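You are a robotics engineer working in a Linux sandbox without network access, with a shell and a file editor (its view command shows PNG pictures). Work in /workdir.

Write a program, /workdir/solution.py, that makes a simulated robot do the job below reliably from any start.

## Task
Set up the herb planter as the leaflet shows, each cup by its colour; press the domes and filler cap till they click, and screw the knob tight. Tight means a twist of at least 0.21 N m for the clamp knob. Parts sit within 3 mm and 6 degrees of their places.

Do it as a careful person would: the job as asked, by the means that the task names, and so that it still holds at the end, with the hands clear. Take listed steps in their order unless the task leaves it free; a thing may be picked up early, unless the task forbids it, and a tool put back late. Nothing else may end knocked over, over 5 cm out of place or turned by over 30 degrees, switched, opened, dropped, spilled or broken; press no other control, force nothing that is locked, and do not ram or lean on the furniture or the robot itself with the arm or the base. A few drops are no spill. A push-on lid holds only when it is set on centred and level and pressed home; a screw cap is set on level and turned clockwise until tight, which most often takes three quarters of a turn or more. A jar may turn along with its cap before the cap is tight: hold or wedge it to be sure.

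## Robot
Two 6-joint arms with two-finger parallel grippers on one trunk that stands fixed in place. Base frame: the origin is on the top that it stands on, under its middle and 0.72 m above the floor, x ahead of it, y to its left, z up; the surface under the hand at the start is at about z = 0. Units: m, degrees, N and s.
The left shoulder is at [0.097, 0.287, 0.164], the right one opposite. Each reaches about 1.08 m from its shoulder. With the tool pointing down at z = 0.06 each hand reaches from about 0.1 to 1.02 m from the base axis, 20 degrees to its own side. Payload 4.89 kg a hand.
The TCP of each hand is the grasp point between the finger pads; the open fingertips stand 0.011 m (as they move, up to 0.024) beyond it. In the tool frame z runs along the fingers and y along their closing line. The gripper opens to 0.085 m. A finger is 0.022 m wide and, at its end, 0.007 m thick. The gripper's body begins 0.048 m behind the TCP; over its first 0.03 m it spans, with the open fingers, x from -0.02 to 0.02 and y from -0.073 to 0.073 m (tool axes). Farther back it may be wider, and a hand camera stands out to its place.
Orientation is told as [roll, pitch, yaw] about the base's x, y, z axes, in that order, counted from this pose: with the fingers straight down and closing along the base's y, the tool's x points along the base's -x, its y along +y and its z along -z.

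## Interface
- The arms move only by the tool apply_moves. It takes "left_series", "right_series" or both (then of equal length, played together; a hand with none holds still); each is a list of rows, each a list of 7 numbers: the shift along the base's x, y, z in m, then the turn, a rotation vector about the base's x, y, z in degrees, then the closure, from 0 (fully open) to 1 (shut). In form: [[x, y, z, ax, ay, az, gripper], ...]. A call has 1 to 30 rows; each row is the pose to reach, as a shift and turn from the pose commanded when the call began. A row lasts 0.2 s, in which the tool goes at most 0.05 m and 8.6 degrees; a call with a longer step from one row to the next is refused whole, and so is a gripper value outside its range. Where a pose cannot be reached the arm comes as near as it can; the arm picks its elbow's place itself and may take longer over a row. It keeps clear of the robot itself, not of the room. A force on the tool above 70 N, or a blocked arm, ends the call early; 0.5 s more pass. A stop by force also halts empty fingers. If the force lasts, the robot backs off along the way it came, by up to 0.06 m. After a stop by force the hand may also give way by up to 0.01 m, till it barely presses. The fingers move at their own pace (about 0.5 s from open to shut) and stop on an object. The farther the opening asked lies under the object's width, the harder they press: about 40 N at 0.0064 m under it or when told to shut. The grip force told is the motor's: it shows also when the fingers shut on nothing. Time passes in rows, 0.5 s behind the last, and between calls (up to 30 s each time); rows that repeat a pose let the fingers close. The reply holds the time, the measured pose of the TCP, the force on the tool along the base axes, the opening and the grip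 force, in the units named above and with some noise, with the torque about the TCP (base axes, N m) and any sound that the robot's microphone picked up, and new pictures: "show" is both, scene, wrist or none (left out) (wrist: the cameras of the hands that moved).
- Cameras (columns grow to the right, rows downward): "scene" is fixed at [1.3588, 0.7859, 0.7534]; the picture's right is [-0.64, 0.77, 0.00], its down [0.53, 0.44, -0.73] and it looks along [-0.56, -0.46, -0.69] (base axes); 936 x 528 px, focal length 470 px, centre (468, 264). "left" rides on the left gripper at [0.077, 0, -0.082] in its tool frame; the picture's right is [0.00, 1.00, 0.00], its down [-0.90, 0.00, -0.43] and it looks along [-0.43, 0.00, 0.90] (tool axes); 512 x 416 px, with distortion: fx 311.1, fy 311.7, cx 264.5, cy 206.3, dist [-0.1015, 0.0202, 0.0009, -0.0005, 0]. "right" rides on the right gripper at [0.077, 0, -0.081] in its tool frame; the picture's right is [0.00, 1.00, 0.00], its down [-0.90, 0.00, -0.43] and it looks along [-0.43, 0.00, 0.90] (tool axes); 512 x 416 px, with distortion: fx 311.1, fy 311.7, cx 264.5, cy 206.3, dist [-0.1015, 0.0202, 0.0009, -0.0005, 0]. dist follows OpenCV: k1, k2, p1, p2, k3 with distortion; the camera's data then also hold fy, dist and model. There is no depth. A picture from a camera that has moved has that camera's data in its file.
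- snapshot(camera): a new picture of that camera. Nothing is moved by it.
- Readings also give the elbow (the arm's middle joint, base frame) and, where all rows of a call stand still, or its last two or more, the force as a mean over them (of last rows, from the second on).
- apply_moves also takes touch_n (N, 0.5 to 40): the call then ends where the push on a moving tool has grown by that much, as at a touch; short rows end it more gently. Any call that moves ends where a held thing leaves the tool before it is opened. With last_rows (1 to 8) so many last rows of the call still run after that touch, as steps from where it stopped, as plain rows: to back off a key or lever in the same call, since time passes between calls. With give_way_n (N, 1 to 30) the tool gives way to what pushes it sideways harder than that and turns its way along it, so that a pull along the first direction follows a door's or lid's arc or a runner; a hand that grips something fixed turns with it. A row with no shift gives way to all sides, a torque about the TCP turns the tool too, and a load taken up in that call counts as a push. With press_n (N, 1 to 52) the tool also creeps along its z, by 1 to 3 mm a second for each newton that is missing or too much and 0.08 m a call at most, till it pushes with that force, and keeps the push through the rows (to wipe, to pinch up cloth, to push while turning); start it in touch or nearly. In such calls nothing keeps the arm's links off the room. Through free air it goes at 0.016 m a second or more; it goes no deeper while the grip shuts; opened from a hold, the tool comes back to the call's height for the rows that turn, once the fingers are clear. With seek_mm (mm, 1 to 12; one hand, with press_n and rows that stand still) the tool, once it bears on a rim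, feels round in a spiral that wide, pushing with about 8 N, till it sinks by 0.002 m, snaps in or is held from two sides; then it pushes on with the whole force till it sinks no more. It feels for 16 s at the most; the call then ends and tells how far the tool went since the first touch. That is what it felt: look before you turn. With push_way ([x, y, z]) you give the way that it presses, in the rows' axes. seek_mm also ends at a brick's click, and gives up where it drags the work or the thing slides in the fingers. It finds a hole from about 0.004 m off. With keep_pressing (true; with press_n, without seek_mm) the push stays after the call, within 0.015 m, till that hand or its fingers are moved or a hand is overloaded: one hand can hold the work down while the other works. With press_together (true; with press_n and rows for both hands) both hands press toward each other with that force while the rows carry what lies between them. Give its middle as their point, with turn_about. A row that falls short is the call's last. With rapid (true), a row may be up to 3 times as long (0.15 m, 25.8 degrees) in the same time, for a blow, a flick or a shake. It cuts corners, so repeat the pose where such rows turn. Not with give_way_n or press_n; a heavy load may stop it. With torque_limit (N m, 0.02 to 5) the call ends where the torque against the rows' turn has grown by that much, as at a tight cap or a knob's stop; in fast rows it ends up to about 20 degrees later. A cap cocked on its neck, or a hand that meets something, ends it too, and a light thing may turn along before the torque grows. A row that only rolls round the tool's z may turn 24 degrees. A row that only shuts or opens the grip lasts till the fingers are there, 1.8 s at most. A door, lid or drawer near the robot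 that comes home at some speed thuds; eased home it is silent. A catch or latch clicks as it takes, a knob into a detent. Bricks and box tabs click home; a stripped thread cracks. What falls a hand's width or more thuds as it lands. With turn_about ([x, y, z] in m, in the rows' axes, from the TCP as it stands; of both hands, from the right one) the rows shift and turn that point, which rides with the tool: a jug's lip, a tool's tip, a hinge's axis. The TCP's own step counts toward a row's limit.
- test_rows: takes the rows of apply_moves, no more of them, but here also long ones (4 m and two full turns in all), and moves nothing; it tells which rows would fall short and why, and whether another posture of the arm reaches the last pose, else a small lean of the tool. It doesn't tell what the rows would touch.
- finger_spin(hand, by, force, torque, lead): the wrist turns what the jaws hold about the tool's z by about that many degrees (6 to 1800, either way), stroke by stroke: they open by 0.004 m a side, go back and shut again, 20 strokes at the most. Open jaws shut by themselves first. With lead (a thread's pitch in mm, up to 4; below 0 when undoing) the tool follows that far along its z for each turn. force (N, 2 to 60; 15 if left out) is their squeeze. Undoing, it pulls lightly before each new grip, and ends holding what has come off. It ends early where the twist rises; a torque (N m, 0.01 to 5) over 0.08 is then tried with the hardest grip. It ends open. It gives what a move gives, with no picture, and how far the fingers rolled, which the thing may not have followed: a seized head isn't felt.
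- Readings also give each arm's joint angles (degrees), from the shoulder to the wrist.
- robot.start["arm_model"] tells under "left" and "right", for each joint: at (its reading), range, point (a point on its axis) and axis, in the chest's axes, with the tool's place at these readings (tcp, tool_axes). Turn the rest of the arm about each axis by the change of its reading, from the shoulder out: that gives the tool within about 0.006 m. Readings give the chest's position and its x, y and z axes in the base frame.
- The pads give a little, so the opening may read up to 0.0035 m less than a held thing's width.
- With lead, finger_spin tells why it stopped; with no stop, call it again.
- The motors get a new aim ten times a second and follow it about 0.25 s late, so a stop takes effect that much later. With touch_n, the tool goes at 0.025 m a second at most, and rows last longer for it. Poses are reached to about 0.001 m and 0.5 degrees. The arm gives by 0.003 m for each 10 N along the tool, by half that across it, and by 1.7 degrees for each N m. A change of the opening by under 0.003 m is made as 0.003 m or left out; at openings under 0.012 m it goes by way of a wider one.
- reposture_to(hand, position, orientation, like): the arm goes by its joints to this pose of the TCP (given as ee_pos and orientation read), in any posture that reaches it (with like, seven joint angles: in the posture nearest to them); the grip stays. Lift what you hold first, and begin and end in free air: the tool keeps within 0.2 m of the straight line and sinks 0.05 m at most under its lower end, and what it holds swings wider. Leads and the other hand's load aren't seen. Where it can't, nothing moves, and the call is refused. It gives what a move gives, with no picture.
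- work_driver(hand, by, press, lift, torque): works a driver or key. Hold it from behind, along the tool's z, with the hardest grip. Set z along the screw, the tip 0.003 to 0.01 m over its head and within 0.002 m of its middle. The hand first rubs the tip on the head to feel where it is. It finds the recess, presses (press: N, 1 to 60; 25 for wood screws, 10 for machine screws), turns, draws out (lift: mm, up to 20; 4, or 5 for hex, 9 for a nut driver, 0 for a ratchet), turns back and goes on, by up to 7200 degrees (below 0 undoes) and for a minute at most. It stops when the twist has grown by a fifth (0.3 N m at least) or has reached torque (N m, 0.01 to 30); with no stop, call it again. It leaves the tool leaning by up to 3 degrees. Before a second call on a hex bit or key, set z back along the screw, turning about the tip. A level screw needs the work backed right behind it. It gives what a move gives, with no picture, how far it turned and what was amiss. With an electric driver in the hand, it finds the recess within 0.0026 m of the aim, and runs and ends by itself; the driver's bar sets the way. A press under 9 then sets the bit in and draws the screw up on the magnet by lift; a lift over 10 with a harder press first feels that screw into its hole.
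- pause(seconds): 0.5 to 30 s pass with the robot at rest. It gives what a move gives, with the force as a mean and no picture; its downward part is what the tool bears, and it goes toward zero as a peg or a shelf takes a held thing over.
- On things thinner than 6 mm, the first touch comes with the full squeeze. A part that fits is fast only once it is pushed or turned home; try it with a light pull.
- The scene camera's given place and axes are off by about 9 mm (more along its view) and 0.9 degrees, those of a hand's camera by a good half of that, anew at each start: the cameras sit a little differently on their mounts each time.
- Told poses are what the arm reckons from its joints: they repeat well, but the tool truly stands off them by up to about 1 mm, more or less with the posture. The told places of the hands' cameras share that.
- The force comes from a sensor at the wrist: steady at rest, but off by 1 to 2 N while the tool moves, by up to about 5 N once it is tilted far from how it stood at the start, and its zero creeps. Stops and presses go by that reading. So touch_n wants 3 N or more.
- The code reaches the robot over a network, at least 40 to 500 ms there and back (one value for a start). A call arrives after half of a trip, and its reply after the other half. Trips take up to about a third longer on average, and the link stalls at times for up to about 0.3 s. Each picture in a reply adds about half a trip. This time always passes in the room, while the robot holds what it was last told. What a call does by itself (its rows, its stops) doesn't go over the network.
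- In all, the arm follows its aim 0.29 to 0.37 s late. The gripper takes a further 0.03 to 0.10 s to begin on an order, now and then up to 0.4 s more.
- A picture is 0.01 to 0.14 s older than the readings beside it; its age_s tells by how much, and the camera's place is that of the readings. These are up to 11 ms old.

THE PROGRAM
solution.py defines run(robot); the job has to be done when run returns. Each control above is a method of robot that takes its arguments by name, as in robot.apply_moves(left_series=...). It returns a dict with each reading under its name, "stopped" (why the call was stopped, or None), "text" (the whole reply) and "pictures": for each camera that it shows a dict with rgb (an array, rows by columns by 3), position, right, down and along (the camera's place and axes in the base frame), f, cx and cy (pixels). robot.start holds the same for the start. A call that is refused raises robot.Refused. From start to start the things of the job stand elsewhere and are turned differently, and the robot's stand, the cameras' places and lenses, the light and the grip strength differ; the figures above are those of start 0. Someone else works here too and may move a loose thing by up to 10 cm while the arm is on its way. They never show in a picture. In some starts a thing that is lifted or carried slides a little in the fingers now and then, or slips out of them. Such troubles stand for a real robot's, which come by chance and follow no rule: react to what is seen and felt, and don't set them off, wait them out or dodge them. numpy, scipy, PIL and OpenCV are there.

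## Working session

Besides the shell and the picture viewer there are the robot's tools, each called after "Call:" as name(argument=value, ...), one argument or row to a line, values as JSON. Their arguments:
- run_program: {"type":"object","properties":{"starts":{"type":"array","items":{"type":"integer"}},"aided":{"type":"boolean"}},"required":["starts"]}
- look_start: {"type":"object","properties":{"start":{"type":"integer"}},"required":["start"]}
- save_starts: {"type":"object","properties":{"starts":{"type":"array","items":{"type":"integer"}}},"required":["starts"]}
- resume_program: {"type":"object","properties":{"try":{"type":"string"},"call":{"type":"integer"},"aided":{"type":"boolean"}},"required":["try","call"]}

Start 0 reads:
time_s: 0.0
left_ee_pos: [0.4608, 0.3904, 0.3304]
left_orientation: [0.1, 0.0, -0.4]
left_force: [0.0, 0.0, 0.0]
left_moment: [0.0, 0.0, 0.0]
left_gripper_width: 0.0851
left_gripper_force: 0.1
left_joint angles: [-15.2, -15.5, 0.0, 105.7, 90.2, 90.1, -15.6]
left_elbow: [-0.0481, 0.3831, 0.574]
right_ee_pos: [0.5598, -0.0362, 0.3515]
right_orientation: [-0.1, 0.0, 0.0]
right_force: [0.0, 0.0, 0.0]
right_moment: [0.0, 0.0, 0.0]
right_gripper_width: 0.0851
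right_gripper_force: 0.1
right_joint angles: [25.3, 17.0, 0.0, 69.6, 86.6, 90.1, 25.2]
right_elbow: [0.1692, -0.3608, 0.5699]
chest position: [-0.0001, 0.0002, 0.1639]
chest axes: [[1.0, -0.0002, 0.0], [0.0002, 1.0, 0.0], [0.0, 0.0, 1.0]]
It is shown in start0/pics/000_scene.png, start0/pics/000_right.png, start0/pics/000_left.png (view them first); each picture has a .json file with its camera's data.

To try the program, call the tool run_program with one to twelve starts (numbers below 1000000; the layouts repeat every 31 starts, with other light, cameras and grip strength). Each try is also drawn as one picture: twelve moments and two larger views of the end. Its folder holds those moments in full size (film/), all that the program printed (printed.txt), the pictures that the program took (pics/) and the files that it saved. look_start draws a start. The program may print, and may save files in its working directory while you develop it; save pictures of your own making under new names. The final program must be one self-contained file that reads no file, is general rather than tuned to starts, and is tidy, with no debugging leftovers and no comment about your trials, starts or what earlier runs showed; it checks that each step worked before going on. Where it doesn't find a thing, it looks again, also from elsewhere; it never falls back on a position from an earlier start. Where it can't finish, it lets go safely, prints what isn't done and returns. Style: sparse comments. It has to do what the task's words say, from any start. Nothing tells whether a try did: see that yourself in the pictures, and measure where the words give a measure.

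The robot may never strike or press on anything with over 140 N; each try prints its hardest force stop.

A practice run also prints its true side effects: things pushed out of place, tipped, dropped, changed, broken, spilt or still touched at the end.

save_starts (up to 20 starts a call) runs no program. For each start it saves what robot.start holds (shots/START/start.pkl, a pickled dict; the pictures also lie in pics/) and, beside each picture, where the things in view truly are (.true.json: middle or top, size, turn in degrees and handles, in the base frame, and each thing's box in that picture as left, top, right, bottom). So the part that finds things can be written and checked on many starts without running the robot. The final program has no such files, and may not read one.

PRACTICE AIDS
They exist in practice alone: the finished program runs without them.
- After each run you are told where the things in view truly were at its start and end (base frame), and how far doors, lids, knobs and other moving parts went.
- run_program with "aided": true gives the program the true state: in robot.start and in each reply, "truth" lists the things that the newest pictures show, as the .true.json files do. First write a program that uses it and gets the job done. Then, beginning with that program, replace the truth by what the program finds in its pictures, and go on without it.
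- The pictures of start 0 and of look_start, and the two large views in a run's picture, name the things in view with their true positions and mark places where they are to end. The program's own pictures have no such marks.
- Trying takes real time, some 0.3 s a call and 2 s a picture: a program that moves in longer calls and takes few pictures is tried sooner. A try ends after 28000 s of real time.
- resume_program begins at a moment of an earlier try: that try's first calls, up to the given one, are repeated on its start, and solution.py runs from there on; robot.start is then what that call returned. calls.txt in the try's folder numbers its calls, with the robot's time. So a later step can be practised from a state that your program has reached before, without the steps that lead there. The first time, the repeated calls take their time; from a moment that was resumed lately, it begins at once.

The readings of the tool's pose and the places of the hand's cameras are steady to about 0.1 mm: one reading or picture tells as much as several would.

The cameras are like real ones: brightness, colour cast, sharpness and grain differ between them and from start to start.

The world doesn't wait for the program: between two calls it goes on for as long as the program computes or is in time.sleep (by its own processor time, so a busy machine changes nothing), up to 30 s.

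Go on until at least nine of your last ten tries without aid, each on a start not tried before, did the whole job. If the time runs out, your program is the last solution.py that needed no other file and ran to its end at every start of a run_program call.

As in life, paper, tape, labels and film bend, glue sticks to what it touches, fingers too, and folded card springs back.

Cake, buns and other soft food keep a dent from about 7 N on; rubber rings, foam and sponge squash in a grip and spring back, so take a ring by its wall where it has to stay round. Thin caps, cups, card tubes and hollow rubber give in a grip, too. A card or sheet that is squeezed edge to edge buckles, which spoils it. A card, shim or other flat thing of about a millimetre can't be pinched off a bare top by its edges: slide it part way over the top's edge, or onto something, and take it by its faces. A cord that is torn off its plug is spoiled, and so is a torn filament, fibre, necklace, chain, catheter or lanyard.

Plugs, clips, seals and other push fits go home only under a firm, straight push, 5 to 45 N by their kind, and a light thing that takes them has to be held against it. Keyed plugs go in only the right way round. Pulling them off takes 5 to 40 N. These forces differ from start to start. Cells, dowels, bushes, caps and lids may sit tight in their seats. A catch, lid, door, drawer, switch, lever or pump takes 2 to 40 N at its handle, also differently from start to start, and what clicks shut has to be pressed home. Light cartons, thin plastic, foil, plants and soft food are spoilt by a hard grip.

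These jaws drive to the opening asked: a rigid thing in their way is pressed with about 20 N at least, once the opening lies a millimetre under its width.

```bash
cd /workdir; ls -laR . | head -50; cat start0/pics/*.json
```

```text
.:
total 16
drwxr-xr-x  4 agent agent 4096 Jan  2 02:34 .
drwxr-xr-x 22 root  root  4096 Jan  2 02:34 ..
drwxr-xr-x  2 agent agent 4096 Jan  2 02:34 pics
drwxr-xr-x  3 agent agent 4096 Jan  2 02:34 start0

./pics:
total 8
drwxr-xr-x 2 agent agent 4096 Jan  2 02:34 .
drwxr-xr-x 4 agent agent 4096 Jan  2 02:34 ..

./start0:
total 12
drwxr-xr-x 3 agent agent 4096 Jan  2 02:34 .
drwxr-xr-x 4 agent agent 4096 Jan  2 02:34 ..
drwxr-xr-x 2 agent agent 4096 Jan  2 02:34 pics

./start0/pics:
total 1468
drwxr-xr-x 2 agent agent   4096 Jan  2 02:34 .
drwxr-xr-x 3 agent agent   4096 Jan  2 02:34 ..
-rw-r--r-- 1 agent agent    272 Jan  1  1970 000_left.json
-rw-r--r-- 1 agent agent 347008 Jan  1  1970 000_left.png
-rw-r--r-- 1 agent agent    276 Jan  1  1970 000_right.json
-rw-r--r-- 1 agent agent 339937 Jan  1  1970 000_right.png
-rw-r--r-- 1 agent agent    197 Jan  1  1970 000_scene.json
-rw-r--r-- 1 agent agent 792078 Jan  1  1970 000_scene.png
{"position": [0.3832, 0.3901, 0.4121], "right": [0.008, 1.0, 0.0018], "down": [0.9023, -0.0079, 0.431], "along": [0.431, -0.0018, -0.9023], "f": 311.1, "cx": 264.5, "cy": 206.3, "fy": 311.7, "dist": [-0.1015, 0.0202, 0.0009, -0.0005, 0], "model": "radial", "age_s": 0.015}{"position": [0.483, -0.0349, 0.4337], "right": [0.0006, 1.0, -0.0007], "down": [0.9021, -0.0003, 0.4314], "along": [0.4314, -0.0008, -0.9021], "f": 311.1, "cx": 264.5, "cy": 206.3, "fy": 311.7, "dist": [-0.1015, 0.0202, 0.0009, -0.0005, 0], "model": "radial", "age_s": 0.038}{"position": [1.3588, 0.7859, 0.7534], "right": [-0.6357, 0.7719, 0.0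], "down": [0.5295, 0.436, -0.7277], "along": [-0.5617, -0.4626, -0.6859], "f": 469.9, "cx": 468.0, "cy": 264.0, "age_s": 0.091}
```

View /workdir/start0/pics/000_scene.png

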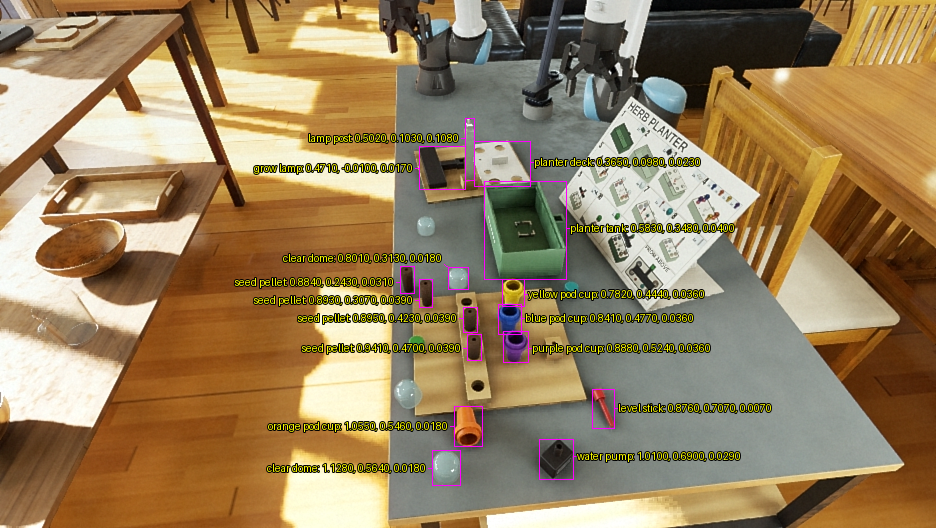

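View /workdir/start0/pics/000_right.png

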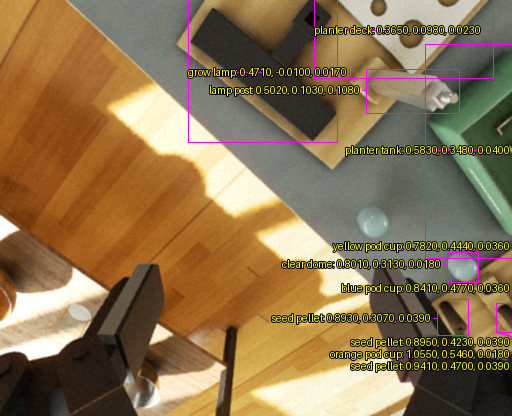

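View /workdir/start0/pics/000_left.png

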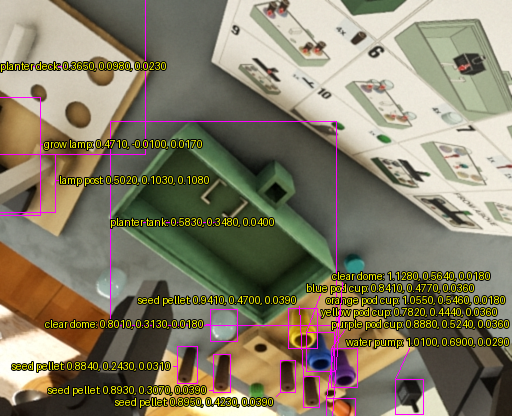

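Call:
save_starts(
  starts=[0,1,2,3,4,5,6,7,8,9,10,11,12,13,14,15,16,17,18,19],
)

```text
shots/0: start.pkl, pics/000_scene.true.json, pics/000_right.true.json, pics/000_left.true.json
shots/1: start.pkl, pics/000_scene.true.json, pics/000_right.true.json, pics/000_left.true.json
shots/2: start.pkl, pics/000_scene.true.json, pics/000_right.true.json, pics/000_left.true.json
shots/3: start.pkl, pics/000_scene.true.json, pics/000_right.true.json, pics/000_left.true.json
shots/4: start.pkl, pics/000_scene.true.json, pics/000_right.true.json, pics/000_left.true.json
shots/5: start.pkl, pics/000_scene.true.json, pics/000_right.true.json, pics/000_left.true.json
shots/6: start.pkl, pics/000_scene.true.json, pics/000_right.true.json, pics/000_left.true.json
shots/7: start.pkl, pics/000_scene.true.json, pics/000_right.true.json, pics/000_left.true.json
shots/8: start.pkl, pics/000_scene.true.json, pics/000_right.true.json, pics/000_left.true.json
shots/9: start.pkl, pics/000_scene.true.json, pics/000_right.true.json, pics/000_left.true.json
shots/10: start.pkl, pics/000_scene.true.json, pics/000_right.true.json, pics/000_left.true.json
shots/11: start.pkl, pics/000_scene.true.json, pics/000_right.true.json, pics/000_left.true.json
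shots/12: start.pkl, pics/000_scene.true.json, pics/000_right.true.json, pics/000_left.true.json
shots/13: start.pkl, pics/000_scene.true.json, pics/000_right.true.json, pics/000_left.true.json
shots/14: start.pkl, pics/000_scene.true.json, pics/000_right.true.json, pics/000_left.true.json
shots/15: start.pkl, pics/000_scene.true.json, pics/000_right.true.json, pics/000_left.true.json
shots/16: start.pkl, pics/000_scene.true.json, pics/000_right.true.json, pics/000_left.true.json
shots/17: start.pkl, pics/000_scene.true.json, pics/000_right.true.json, pics/000_left.true.json
shots/18: start.pkl, pics/000_scene.true.json, pics/000_right.true.json, pics/000_left.true.json
shots/19: start.pkl, pics/000_scene.true.json, pics/000_right.true.json, pics/000_left.true.json
```

```bash
cd /workdir; ls -R shots | head -30; nproc; free -g; python -V; python -c "import numpy, scipy, cv2, PIL; print(numpy.__version__, scipy.__version__, cv2.__version__, PIL.__version__)"; pip list 2>/dev/null
```

```text
shots:
0
1
10
11
12
13
14
15
16
17
18
19
2
3
4
5
6
7
8
9

shots/0:
pics
start.pkl

shots/0/pics:
000_left.json
000_left.png
000_left.true.json
2
               total        used        free      shared  buff/cache   available
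Mem:               3           0           3           0           0           3
Swap:              0           0           0
Python 3.13.15
2.3.5 1.16.1 4.12.0 12.3.0
```

Call:
save_starts(
  starts=[20,21,22,23,24,25,26,27,28,29,30],
)

```text
shots/20: start.pkl, pics/000_scene.true.json, pics/000_right.true.json, pics/000_left.true.json
shots/21: start.pkl, pics/000_scene.true.json, pics/000_right.true.json, pics/000_left.true.json
shots/22: start.pkl, pics/000_scene.true.json, pics/000_right.true.json, pics/000_left.true.json
shots/23: start.pkl, pics/000_scene.true.json, pics/000_right.true.json, pics/000_left.true.json
shots/24: start.pkl, pics/000_scene.true.json, pics/000_right.true.json, pics/000_left.true.json
shots/25: start.pkl, pics/000_scene.true.json, pics/000_right.true.json, pics/000_left.true.json
shots/26: start.pkl, pics/000_scene.true.json, pics/000_right.true.json, pics/000_left.true.json
shots/27: start.pkl, pics/000_scene.true.json, pics/000_right.true.json, pics/000_left.true.json
shots/28: start.pkl, pics/000_scene.true.json, pics/000_right.true.json, pics/000_left.true.json
shots/29: start.pkl, pics/000_scene.true.json, pics/000_right.true.json, pics/000_left.true.json
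shots/30: start.pkl, pics/000_scene.true.json, pics/000_right.true.json, pics/000_left.true.json
```

```bash
cd /workdir; cat shots/0/pics/000_scene.true.json; echo; cat shots/0/pics/000_left.true.json; echo; python -c "
import pickle
d=pickle.load(open('shots/0/start.pkl','rb'))
for k,v in d.items():
    if k=='pictures':
        for c,p in v.items(): print(c,{a:(b if a!='rgb' else b.shape) for a,b in p.items()})
    else: print(k,repr(v))
"
```

```text
{"time_s": 0.0, "things": [{"name": "planter tank", "centre": [0.583, 0.348, 0.04], "size": [0.26, 0.174, 0.08], "yaw": 46.0, "tilt": 0, "foot_top_z": [0.0, 0.08], "box": [484, 181, 566, 279]}, {"name": "water pump", "centre": [1.01, 0.69, 0.029], "size": [0.044, 0.032, 0.058], "yaw": -10.0, "tilt": 0, "foot_top_z": [0.0, 0.058], "box": [539, 439, 573, 479]}, {"name": "planter deck", "centre": [0.365, 0.098, 0.023], "size": [0.25, 0.13, 0.03], "yaw": 52.0, "tilt": 0, "foot_top_z": [0.008, 0.038], "box": [474, 141, 530, 186]}, {"name": "purple pod cup", "centre": [0.888, 0.524, 0.036], "size": [0.044, 0.044, 0.056], "yaw": 45.0, "tilt": 0, "foot_top_z": [0.008, 0.064], "box": [503, 331, 528, 362]}, {"name": "seed pellet", "centre": [0.893, 0.307, 0.039], "size": [0.026, 0.026, 0.062], "yaw": 89.0, "tilt": 0, "foot_top_z": [0.008, 0.07], "box": [419, 279, 432, 307]}, {"name": "yellow pod cup", "centre": [0.782, 0.444, 0.036], "size": [0.044, 0.044, 0.056], "yaw": -34.0, "tilt": 0, "foot_top_z": [0.008, 0.064], "box": [502, 279, 524, 306]}, {"name": "seed pellet", "centre": [0.895, 0.423, 0.039], "size": [0.026, 0.026, 0.062], "yaw": 45.0, "tilt": 0, "foot_top_z": [0.008, 0.07], "box": [463, 307, 477, 332]}, {"name": "orange pod cup", "centre": [1.055, 0.546, 0.018], "size": [0.044, 0.044, 0.056], "yaw": -41.0, "tilt": 78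, "foot_top_z": [-0.014, 0.05], "box": [454, 406, 482, 446]}, {"name": "seed pellet", "centre": [0.941, 0.47, 0.039], "size": [0.026, 0.026, 0.062], "yaw": 45.0, "tilt": 0, "foot_top_z": [0.008, 0.07], "box": [467, 334, 481, 360]}, {"name": "blue pod cup", "centre": [0.841, 0.477, 0.036], "size": [0.044, 0.044, 0.056], "yaw": 45.0, "tilt": 0, "foot_top_z": [0.008, 0.064], "box": [498, 304, 521, 334]}, {"name": "seed pellet", "centre": [0.884, 0.243, 0.031], "size": [0.026, 0.026, 0.062], "yaw": -64.0, "tilt": 0, "foot_top_z": [0.0, 0.062], "box": [400, 266, 414, 293]}, {"name": "level stick", "centre": [0.876, 0.707, 0.007], "size": [0.018, 0.018, 0.067], "yaw": -39.0, "tilt": 84, "foot_top_z": [-0.007, 0.021], "box": [592, 389, 614, 428]}, {"name": "lamp post", "centre": [0.502, 0.103, 0.108], "size": [0.02, 0.02, 0.2], "yaw": 52.0, "tilt": 0, "foot_top_z": [0.008, 0.208], "box": [465, 118, 474, 180]}, {"name": "grow lamp", "centre": [0.471, -0.01, 0.017], "size": [0.2, 0.129, 0.018], "yaw": 52.0, "tilt": 0, "foot_top_z": [0.008, 0.026], "box": [419, 146, 465, 189]}, {"name": "clear dome", "centre": [0.801, 0.313, 0.018], "size": [0.043, 0.043, 0.036], "yaw": 103.0, "tilt": 0, "foot_top_z": [0.0, 0.036], "box": [448, 267, 468, 289]}, {"name": "clear dome", "centre": [1.128, 0.564, 0.018], "size": [0.043, 0.043, 0.036], "yaw": -163.0, "tilt": 0, "foot_top_z": [0.0, 0.036], "box": [432, 450, 460, 485]}]}
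{"time_s": 0.0, "things": [{"name": "planter tank", "centre": [0.583, 0.348, 0.04], "size": [0.26, 0.174, 0.08], "yaw": 46.0, "tilt": 0, "foot_top_z": [0.0, 0.08], "box": [110, 121, 336, 325]}, {"name": "water pump", "centre": [1.01, 0.69, 0.029], "size": [0.044, 0.032, 0.058], "yaw": -10.0, "tilt": 0, "foot_top_z": [0.0, 0.058], "box": [395, 379, 423, 414]}, {"name": "planter deck", "centre": [0.365, 0.098, 0.023], "size": [0.25, 0.13, 0.03], "yaw": 52.0, "tilt": 0, "foot_top_z": [0.008, 0.038], "box": [-10, -19, 145, 154]}, {"name": "purple pod cup", "centre": [0.888, 0.524, 0.036], "size": [0.044, 0.044, 0.056], "yaw": 45.0, "tilt": 0, "foot_top_z": [0.008, 0.064], "box": [331, 348, 357, 387]}, {"name": "seed pellet", "centre": [0.893, 0.307, 0.039], "size": [0.026, 0.026, 0.062], "yaw": 89.0, "tilt": 0, "foot_top_z": [0.008, 0.07], "box": [213, 354, 230, 392]}, {"name": "yellow pod cup", "centre": [0.782, 0.444, 0.036], "size": [0.044, 0.044, 0.056], "yaw": -34.0, "tilt": 0, "foot_top_z": [0.008, 0.064], "box": [288, 308, 317, 348]}, {"name": "seed pellet", "centre": [0.895, 0.423, 0.039], "size": [0.026, 0.026, 0.062], "yaw": 45.0, "tilt": 0, "foot_top_z": [0.008, 0.07], "box": [280, 360, 295, 392]}, {"name": "orange pod cup", "centre": [1.055, 0.546, 0.018], "size": [0.044, 0.044, 0.056], "yaw": -41.0, "tilt": 78, "foot_top_z": [-0.014, 0.05], "box": [326, 398, 355, 425]}, {"name": "seed pellet", "centre": [0.941, 0.47, 0.039], "size": [0.026, 0.026, 0.062], "yaw": 45.0, "tilt": 0, "foot_top_z": [0.008, 0.07], "box": [303, 376, 319, 407]}, {"name": "blue pod cup", "centre": [0.841, 0.477, 0.036], "size": [0.044, 0.044, 0.056], "yaw": 45.0, "tilt": 0, "foot_top_z": [0.008, 0.064], "box": [306, 332, 334, 371]}, {"name": "seed pellet", "centre": [0.884, 0.243, 0.031],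 "size": [0.026, 0.026, 0.062], "yaw": -64.0, "tilt": 0, "foot_top_z": [0.0, 0.062], "box": [177, 346, 197, 383]}, {"name": "level stick", "centre": [0.876, 0.707, 0.007], "size": [0.018, 0.018, 0.067], "yaw": -39.0, "tilt": 84, "foot_top_z": [-0.007, 0.021]}, {"name": "lamp post", "centre": [0.502, 0.103, 0.108], "size": [0.02, 0.02, 0.2], "yaw": 52.0, "tilt": 0, "foot_top_z": [0.008, 0.208], "box": [-11, 154, 55, 212]}, {"name": "grow lamp", "centre": [0.471, -0.01, 0.017], "size": [0.2, 0.129, 0.018], "yaw": 52.0, "tilt": 0, "foot_top_z": [0.008, 0.026], "box": [-11, 97, 40, 215]}, {"name": "clear dome", "centre": [0.801, 0.313, 0.018], "size": [0.043, 0.043, 0.036], "yaw": 103.0, "tilt": 0, "foot_top_z": [0.0, 0.036], "box": [210, 309, 237, 341]}, {"name": "clear dome", "centre": [1.128, 0.564, 0.018], "size": [0.043, 0.043, 0.036], "yaw": -163.0, "tilt": 0, "foot_top_z": [0.0, 0.036], "box": [332, 417, 353, 435]}]}
stopped None
text 'time_s: 0.0\nleft_ee_pos: [0.4608, 0.3904, 0.3304]\nleft_orientation: [0.1, 0.0, -0.4]\nleft_force: [0.0, 0.0, 0.0]\nleft_moment: [0.0, 0.0, 0.0]\nleft_gripper_width: 0.0851\nleft_gripper_force: 0.1\nleft_joint angles: [-15.2, -15.5, 0.0, 105.7, 90.2, 90.1, -15.6]\nleft_elbow: [-0.0481, 0.3831, 0.574]\nright_ee_pos: [0.5598, -0.0362, 0.3515]\nright_orientation: [-0.1, 0.0, 0.0]\nright_force: [0.0, 0.0, 0.0]\nright_moment: [0.0, 0.0, 0.0]\nright_gripper_width: 0.0851\nright_gripper_force: 0.1\nright_joint angles: [25.3, 17.0, 0.0, 69.6, 86.6, 90.1, 25.2]\nright_elbow: [0.1692, -0.3608, 0.5699]\nchest position: [-0.0001, 0.0002, 0.1639]\nchest axes: [[1.0, -0.0002, 0.0], [0.0002, 1.0, 0.0], [0.0, 0.0, 1.0]]'
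time_s 0.0
left_ee_pos [0.4608, 0.3904, 0.3304]
left_orientation [0.1, 0.0, -0.4]
left_force [0.0, 0.0, 0.0]
left_moment [0.0, 0.0, 0.0]
left_gripper_width 0.0851
left_gripper_force 0.1
left_joint angles [-15.2, -15.5, 0.0, 105.7, 90.2, 90.1, -15.6]
left_elbow [-0.0481, 0.3831, 0.574]
right_ee_pos [0.5598, -0.0362, 0.3515]
right_orientation [-0.1, 0.0, 0.0]
right_force [0.0, 0.0, 0.0]
right_moment [0.0, 0.0, 0.0]
right_gripper_width 0.0851
right_gripper_force 0.1
right_joint angles [25.3, 17.0, 0.0, 69.6, 86.6, 90.1, 25.2]
right_elbow [0.1692, -0.3608, 0.5699]
chest position [-0.0001, 0.0002, 0.1639]
chest axes [[1.0, -0.0002, 0.0], [0.0002, 1.0, 0.0], [0.0, 0.0, 1.0]]
scene {'position': array([1.3588, 0.7859, 0.7534]), 'right': array([-0.6357,  0.7719,  0.    ]), 'down': array([ 0.5295,  0.436 , -0.7277]), 'along': array([-0.5617, -0.4626, -0.6859]), 'f': 469.9, 'cx': 468.0, 'cy': 264.0, 'age_s': 0.091, 'rgb': (528, 936, 3)}
right {'position': array([ 0.483 , -0.0349,  0.4337]), 'right': array([ 6.e-04,  1.e+00, -7.e-04]), 'down': array([ 9.021e-01, -3.000e-04,  4.314e-01]), 'along': array([ 4.314e-01, -8.000e-04, -9.021e-01]), 'f': 311.1, 'cx': 264.5, 'cy': 206.3, 'fy': 311.7, 'dist': array([-0.1015,  0.0202,  0.0009, -0.0005,  0.    ]), 'model': 'radial', 'age_s': 0.038, 'rgb': (416, 512, 3)}
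left {'position': array([0.3832, 0.3901, 0.4121]), 'right': array([0.008 , 1.    , 0.0018]), 'down': array([ 0.9023, -0.0079,  0.431 ]), 'along': array([ 0.431 , -0.0018, -0.9023]), 'f': 311.1, 'cx': 264.5, 'cy': 206.3, 'fy': 311.7, 'dist': array([-0.1015,  0.0202,  0.0009, -0.0005,  0.    ]), 'model': 'radial', 'age_s': 0.015, 'rgb': (416, 512, 3)}
arm_model {'left': {'at': [-15.23, -15.49, 0.0, 105.68, 90.22, 90.07, -15.62], 'range': [[-170.0, 170.0], [-95.0, 112.0], [0.0, 0.0], [2.0, 164.0], [-66.0, 273.0], [-170.0, 170.0], [-175.0, 175.0]], 'point': [[0.06, 0.42, 0.0], [0.0963, 0.2868, 0.0], [0.0963, 0.2868, 0.0], [-0.0477, 0.3834, 0.4096], [0.3305, 0.4864, 0.4083], [0.3639, 0.3639, 0.4083], [0.4604, 0.3903, 0.3084]], 'axis': [[0.0, 0.0, -1.0], [-0.2627, 0.9649, 0.0], [0.0, 0.0, 0.0], [-0.2627, 0.9649, 0.0], [0.2627, -0.9649, 0.0], [0.9649, 0.2627, 0.0007], [-0.0004, -0.0013, 1.0]], 'slides': [False, False, False, False, False, False, False], 'tcp': [0.4605, 0.3905, 0.1664], 'tool_axes': [[-1.0, 0.0069, -0.0004], [0.0069, 1.0, 0.0013], [0.0004, 0.0013, -1.0]]}, 'right': {'at': [25.27, 17.02, 0.0, 69.6, 86.64, 90.08, 25.22], 'range': [[-170.0, 170.0], [-95.0, 112.0], [0.0, 0.0], [2.0, 164.0], [-66.0, 273.0], [-170.0, 170.0], [-175.0, 175.0]], 'point': [[0.06, -0.42, 0.0], [0.0011, -0.2952, 0.0], [0.0011, -0.2952, 0.0], [0.1695, -0.3606, 0.4064], [0.5234, -0.1936, 0.4295], [0.4692, -0.0787, 0.4295], [0.5597, -0.0361, 0.3296]], 'axis': [[0.0, 0.0, 1.0], [-0.4268, 0.9043, 0.0], [0.0, 0.0, 0.0], [-0.4268, 0.9043, 0.0], [0.4268, -0.9043, 0.0], [-0.9043, -0.4268, -0.0003], [0.0008, -0.0011, -1.0]], 'slides': [False, False, False, False, False, False, False], 'tcp': [0.5598, -0.0363, 0.1875], 'tool_axes': [[-1.0, -0.0008, -0.0008], [-0.0008, 1.0, -0.0011], [0.0008, -0.0011,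 -1.0]]}}
```

View /workdir/shots/0/pics/000_scene.png

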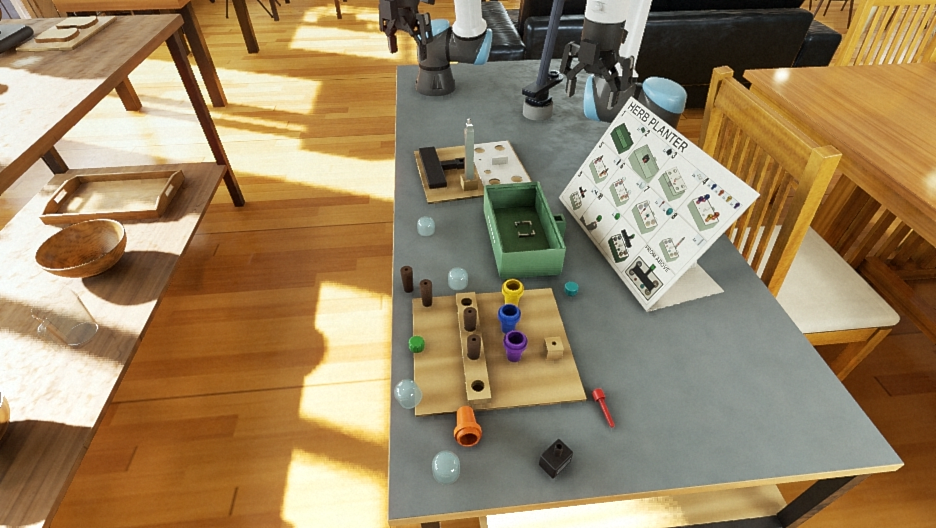

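```bash
cd /workdir; mkdir -p v; python -c "
from PIL import Image, ImageDraw
for g in range(0,31,4):
    W=Image.new('RGB',(936*2,528*2))
    for i in range(4):
        s=g+i
        if s>30: break
        im=Image.open(f'shots/{s}/pics/000_scene.png').convert('RGB'); ImageDraw.Draw(im).text((5,5),str(s),fill='red',font_size=30)
        W.paste(im,((i%2)*936,(i//2)*528))
    W.save(f'v/sc{g}.png')
"
python - <<'E'
import json,pickle
for s in range(31):
    d=pickle.load(open(f'/workdir/shots/{s}/start.pkl','rb'))
    th={}
    for c in ['scene','left','right']:
        for t in json.load(open(f'/workdir/shots/{s}/pics/000_{c}.true.json'))['things']:
            th[(t['name'],tuple(t['centre']))]=t
    print('==',s,d['pictures']['scene']['position'],d['left_ee_pos'],d['right_ee_pos'], d['pictures']['scene']['rgb'].shape)
    if s<6:
      for k,t in sorted(th.items()): print('   ',t['name'],t['centre'],t['size'],t['yaw'],t['tilt'])
E
```

```text
== 0 [1.3588 0.7859 0.7534] [0.4608, 0.3904, 0.3304] [0.5598, -0.0362, 0.3515] (528, 936, 3)
    blue pod cup [0.841, 0.477, 0.036] [0.044, 0.044, 0.056] 45.0 0
    clear dome [0.801, 0.313, 0.018] [0.043, 0.043, 0.036] 103.0 0
    clear dome [1.128, 0.564, 0.018] [0.043, 0.043, 0.036] -163.0 0
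    grow lamp [0.471, -0.01, 0.017] [0.2, 0.129, 0.018] 52.0 0
    lamp post [0.502, 0.103, 0.108] [0.02, 0.02, 0.2] 52.0 0
    level stick [0.876, 0.707, 0.007] [0.018, 0.018, 0.067] -39.0 84
    orange pod cup [1.055, 0.546, 0.018] [0.044, 0.044, 0.056] -41.0 78
    planter deck [0.365, 0.098, 0.023] [0.25, 0.13, 0.03] 52.0 0
    planter tank [0.583, 0.348, 0.04] [0.26, 0.174, 0.08] 46.0 0
    purple pod cup [0.888, 0.524, 0.036] [0.044, 0.044, 0.056] 45.0 0
    seed pellet [0.884, 0.243, 0.031] [0.026, 0.026, 0.062] -64.0 0
    seed pellet [0.893, 0.307, 0.039] [0.026, 0.026, 0.062] 89.0 0
    seed pellet [0.895, 0.423, 0.039] [0.026, 0.026, 0.062] 45.0 0
    seed pellet [0.941, 0.47, 0.039] [0.026, 0.026, 0.062] 45.0 0
    water pump [1.01, 0.69, 0.029] [0.044, 0.032, 0.058] -10.0 0
    yellow pod cup [0.782, 0.444, 0.036] [0.044, 0.044, 0.056] -34.0 0
== 1 [1.2642 0.3668 0.9472] [0.4721, 0.4587, 0.2936] [0.4743, 0.0021, 0.2811] (528, 936, 3)
    blue pod cup [0.77, 0.448, 0.036] [0.044, 0.044, 0.056] 77.0 0
    clear dome [0.587, 0.193, 0.018] [0.043, 0.043, 0.036] -173.0 0
    clear dome [0.865, 0.362, 0.026] [0.043, 0.043, 0.036] 49.0 0
    grow lamp [0.407, -0.067, 0.017] [0.2, 0.129, 0.018] -141.0 0
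    lamp post [0.424, 0.095, 0.108] [0.02, 0.02, 0.2] 45.0 0
    level stick [0.64, 0.497, 0.012] [0.018, 0.018, 0.067] 23.0 75
    orange pod cup [0.799, 0.633, 0.036] [0.044, 0.044, 0.056] -156.0 0
    planter deck [0.211, 0.111, 0.023] [0.25, 0.13, 0.03] -155.0 0
    planter tank [0.498, 0.332, 0.04] [0.26, 0.174, 0.08] 40.0 0
    purple pod cup [0.799, 0.508, 0.036] [0.044, 0.044, 0.056] 49.0 0
    seed pellet [0.813, 0.408, 0.039] [0.026, 0.026, 0.062] 49.0 0
    seed pellet [0.856, 0.458, 0.039] [0.026, 0.026, 0.062] 49.0 0
    seed pellet [0.927, 0.49, 0.039] [0.026, 0.026, 0.062] -13.0 0
    seed pellet [0.929, 0.644, 0.031] [0.026, 0.026, 0.062] 106.0 0
    water pump [0.745, 0.227, 0.029] [0.044, 0.032, 0.058] 32.0 0
    yellow pod cup [0.682, 0.405, 0.036] [0.044, 0.044, 0.056] 127.0 0
== 2 [1.3045 0.6745 0.8966] [0.4115, 0.4552, 0.3386] [0.388, 0.0252, 0.3578] (528, 936, 3)
    blue pod cup [0.77, 0.548, 0.036] [0.044, 0.044, 0.056] 45.0 0
    clear dome [0.567, 0.211, 0.018] [0.043, 0.043, 0.036] 89.0 0
    clear dome [1.056, 0.598, 0.018] [0.043, 0.043, 0.036] 108.0 0
    grow lamp [0.403, 0.049, 0.017] [0.2, 0.129, 0.018] 46.0 0
    lamp post [0.444, 0.158, 0.108] [0.02, 0.02, 0.2] 46.0 0
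    level stick [0.942, 0.444, 0.012] [0.018, 0.018, 0.067] 45.0 95
    orange pod cup [0.864, 0.641, 0.036] [0.044, 0.044, 0.056] 45.0 0
    planter deck [0.214, 0.189, 0.022] [0.25, 0.13, 0.03] -142.0 5
    planter tank [0.501, 0.412, 0.04] [0.26, 0.174, 0.08] 45.0 0
    purple pod cup [0.817, 0.595, 0.036] [0.044, 0.044, 0.056] 45.0 0
    seed pellet [0.745, 0.26, 0.031] [0.026, 0.026, 0.062] -49.0 0
    seed pellet [0.817, 0.318, 0.031] [0.026, 0.026, 0.062] 130.0 0
    seed pellet [0.824, 0.494, 0.039] [0.026, 0.026, 0.062] 45.0 0
    seed pellet [0.871, 0.541, 0.039] [0.026, 0.026, 0.062] 45.0 0
    water pump [0.692, 0.523, 0.037] [0.044, 0.032, 0.058] 25.0 0
    yellow pod cup [0.69, 0.417, 0.028] [0.044, 0.044, 0.056] -136.0 0
== 3 [1.5368 0.2898 1.2163] [0.3812, 0.4741, 0.3702] [0.3887, 0.0021, 0.3565] (528, 936, 3)
    blue pod cup [0.842, 0.464, 0.036] [0.044, 0.044, 0.056] -67.0 0
    clear dome [0.681, 0.275, 0.018] [0.043, 0.043, 0.036] -159.0 0
    clear dome [0.782, 0.222, 0.018] [0.043, 0.043, 0.036] 0.0 0
    grow lamp [0.47, -0.05, 0.017] [0.2, 0.129, 0.018] 41.0 0
    lamp post [0.522, 0.055, 0.108] [0.02, 0.02, 0.2] 41.0 0
    level stick [1.043, 0.403, 0.011] [0.018, 0.018, 0.067] 61.0 95
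    orange pod cup [1.0, 0.612, 0.028] [0.044, 0.044, 0.056] -96.0 0
    planter deck [0.3, 0.076, 0.023] [0.25, 0.13, 0.03] 7.0 0
    planter tank [0.545, 0.357, 0.04] [0.26, 0.174, 0.08] 45.0 0
    purple pod cup [0.888, 0.524, 0.036] [0.044, 0.044, 0.056] 45.0 0
    seed pellet [0.847, 0.722, 0.031] [0.026, 0.026, 0.062] -135.0 0
    seed pellet [0.895, 0.423, 0.039] [0.026, 0.026, 0.062] 45.0 0
    seed pellet [0.941, 0.47, 0.039] [0.026, 0.026, 0.062] 45.0 0
    seed pellet [1.089, 0.596, 0.031] [0.026, 0.026, 0.062] 129.0 0
    water pump [0.929, 0.324, 0.037] [0.044, 0.032, 0.058] 110.0 0
    yellow pod cup [0.729, 0.404, 0.019] [0.044, 0.044, 0.056] 87.0 78
== 4 [1.4799 0.2927 1.2743] [0.3744, 0.4623, 0.367] [0.4747, 0.0069, 0.294] (528, 936, 3)
    blue pod cup [0.834, 0.477, 0.036] [0.044, 0.044, 0.056] 45.0 0
    clear dome [0.698, 0.198, 0.018] [0.043, 0.043, 0.036] -32.0 0
    clear dome [0.953, 0.295, 0.018] [0.043, 0.043, 0.036] -5.0 0
    grow lamp [0.492, -0.03, 0.017] [0.2, 0.129, 0.018] 58.0 0
    lamp post [0.51, 0.086, 0.108] [0.02, 0.02, 0.2] 58.0 0
    level stick [0.839, 0.693, 0.007] [0.018, 0.018, 0.067] -37.0 84
    orange pod cup [1.012, 0.674, 0.028] [0.044, 0.044, 0.056] -10.0 0
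    planter deck [0.321, 0.041, 0.023] [0.25, 0.13, 0.03] -137.0 0
    planter tank [0.571, 0.338, 0.04] [0.26, 0.174, 0.08] 46.0 0
    purple pod cup [0.881, 0.523, 0.036] [0.044, 0.044, 0.056] 45.0 0
    seed pellet [0.886, 0.345, 0.039] [0.026, 0.026, 0.062] -176.0 0
    seed pellet [0.888, 0.423, 0.039] [0.026, 0.026, 0.062] 45.0 0
    seed pellet [0.905, 0.686, 0.031] [0.026, 0.026, 0.062] 161.0 0
    seed pellet [0.935, 0.47, 0.039] [0.026, 0.026, 0.062] 45.0 0
    water pump [0.696, 0.475, 0.037] [0.044, 0.032, 0.058] 134.0 0
    yellow pod cup [0.787, 0.43, 0.036] [0.044, 0.044, 0.056] 45.0 0
== 5 [1.4333 0.3985 1.2737] [0.5291, 0.497, 0.3438] [0.3873, 0.0281, 0.3289] (528, 936, 3)
    blue pod cup [0.805, 0.442, 0.036] [0.044, 0.044, 0.056] 45.0 0
    clear dome [0.75, 0.235, 0.018] [0.043, 0.043, 0.036] 153.0 0
    clear dome [0.834, 0.258, 0.024] [0.043, 0.043, 0.036] -60.0 20
    grow lamp [0.486, -0.075, 0.022] [0.2, 0.129, 0.018] 42.0 10
    lamp post [0.471, 0.051, 0.108] [0.02, 0.02, 0.2] 47.0 0
    level stick [0.974, 0.334, 0.012] [0.018, 0.018, 0.067] 173.0 74
    orange pod cup [0.899, 0.535, 0.036] [0.044, 0.044, 0.056] 45.0 0
    planter deck [0.267, 0.088, 0.023] [0.25, 0.13, 0.03] -35.0 0
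    planter tank [0.531, 0.311, 0.04] [0.26, 0.174, 0.08] 44.0 0
    purple pod cup [0.852, 0.488, 0.036] [0.044, 0.044, 0.056] 45.0 0
    seed pellet [0.787, 0.368, 0.039] [0.026, 0.026, 0.062] -15.0 0
    seed pellet [0.859, 0.388, 0.039] [0.026, 0.026, 0.062] 45.0 0
    seed pellet [0.906, 0.435, 0.039] [0.026, 0.026, 0.062] 45.0 0
    seed pellet [0.945, 0.297, 0.031] [0.026, 0.026, 0.062] 0.0 0
    water pump [0.95, 0.68, 0.029] [0.044, 0.032, 0.058] 143.0 0
    yellow pod cup [0.695, 0.283, 0.028] [0.044, 0.044, 0.056] -39.0 0
== 6 [1.2523 0.4113 0.9548] [0.5263, 0.5805, 0.2638] [0.3881, -0.0151, 0.3622] (528, 936, 3)
== 7 [1.5022 0.4629 0.7829] [0.5349, 0.5924, 0.3281] [0.3876, 0.0165, 0.3355] (528, 936, 3)
== 8 [1.2093 0.5752 1.0174] [0.4365, 0.4784, 0.2946] [0.472, 0.0479, 0.2887] (528, 936, 3)
== 9 [1.4666 0.5402 0.7588] [0.4839, 0.5098, 0.3291] [0.4701, 0.0587, 0.2823] (528, 936, 3)
== 10 [1.6838 0.3515 1.0796] [0.4357, 0.5253, 0.3617] [0.3857, 0.0456, 0.3091] (528, 936, 3)
== 11 [ 0.6138 -0.4651  0.8693] [0.432, 0.4821, 0.2803] [0.3883, -0.0078, 0.3584] (528, 936, 3)
== 12 [1.5885 0.6901 1.0499] [0.4275, 0.4661, 0.3258] [0.4749, 0.0046, 0.2767] (528, 936, 3)
== 13 [ 0.7654 -0.3969  0.9524] [0.537, 0.573, 0.2616] [0.4742, -0.0294, 0.3589] (528, 936, 3)
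== 14 [1.4963 0.3358 1.2147] [0.5188, 0.5941, 0.3263] [0.3829, 0.0633, 0.3303] (528, 936, 3)
== 15 [1.3079 0.8191 0.6872] [0.3341, 0.4927, 0.3427] [0.3873, 0.0255, 0.3289] (528, 936, 3)
== 16 [2.2305 0.5925 1.0484] [0.4357, 0.488, 0.3514] [0.3844, 0.0569, 0.369] (528, 936, 3)
== 17 [1.3087 0.7181 0.843 ] [0.5023, 0.5186, 0.3154] [0.4746, 0.0133, 0.283] (528, 936, 3)
== 18 [1.3398 0.7134 0.858 ] [0.583, 0.5271, 0.2812] [0.4744, 0.0182, 0.3203] (528, 936, 3)
== 19 [1.3552 0.4091 0.9077] [0.3963, 0.4606, 0.2624] [0.3882, 0.0244, 0.326] (528, 936, 3)
== 20 [1.3785 0.5688 0.8203] [0.5176, 0.6136, 0.3152] [0.4717, 0.0536, 0.2882] (528, 936, 3)
== 21 [1.5312 0.3746 1.1856] [0.3968, 0.5607, 0.2847] [0.3844, 0.0562, 0.2858] (528, 936, 3)
== 22 [1.5257 0.5119 1.1871] [0.4048, 0.5475, 0.3595] [0.3858, 0.0406, 0.3342] (528, 936, 3)
== 23 [1.3222 0.6541 0.9206] [0.4519, 0.538, 0.3425] [0.4659, 0.0919, 0.2706] (528, 936, 3)
== 24 [1.2773 0.6305 0.8762] [0.4736, 0.5036, 0.2772] [0.3829, 0.0643, 0.3308] (528, 936, 3)
== 25 [1.2992 0.5408 0.9154] [0.4453, 0.4332, 0.2683] [0.4746, -0.0117, 0.281] (528, 936, 3)
== 26 [1.4211 0.5287 0.7531] [0.5298, 0.5303, 0.3642] [0.561, 0.0069, 0.3168] (528, 936, 3)
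== 27 [1.3831 0.6283 0.8432] [0.4728, 0.5423, 0.2821] [0.4673, 0.0835, 0.2953] (528, 936, 3)
== 28 [1.3551 0.5933 0.8817] [0.5559, 0.4956, 0.3027] [0.5612, -0.0024, 0.3266] (528, 936, 3)
== 29 [ 0.7984 -0.517   0.8284] [0.379, 0.4814, 0.287] [0.3856, 0.0474, 0.3006] (528, 936, 3)
== 30 [1.3823 0.4588 0.8634] [0.3911, 0.5525, 0.3047] [0.3876, 0.0261, 0.3588] (528, 936, 3)
```

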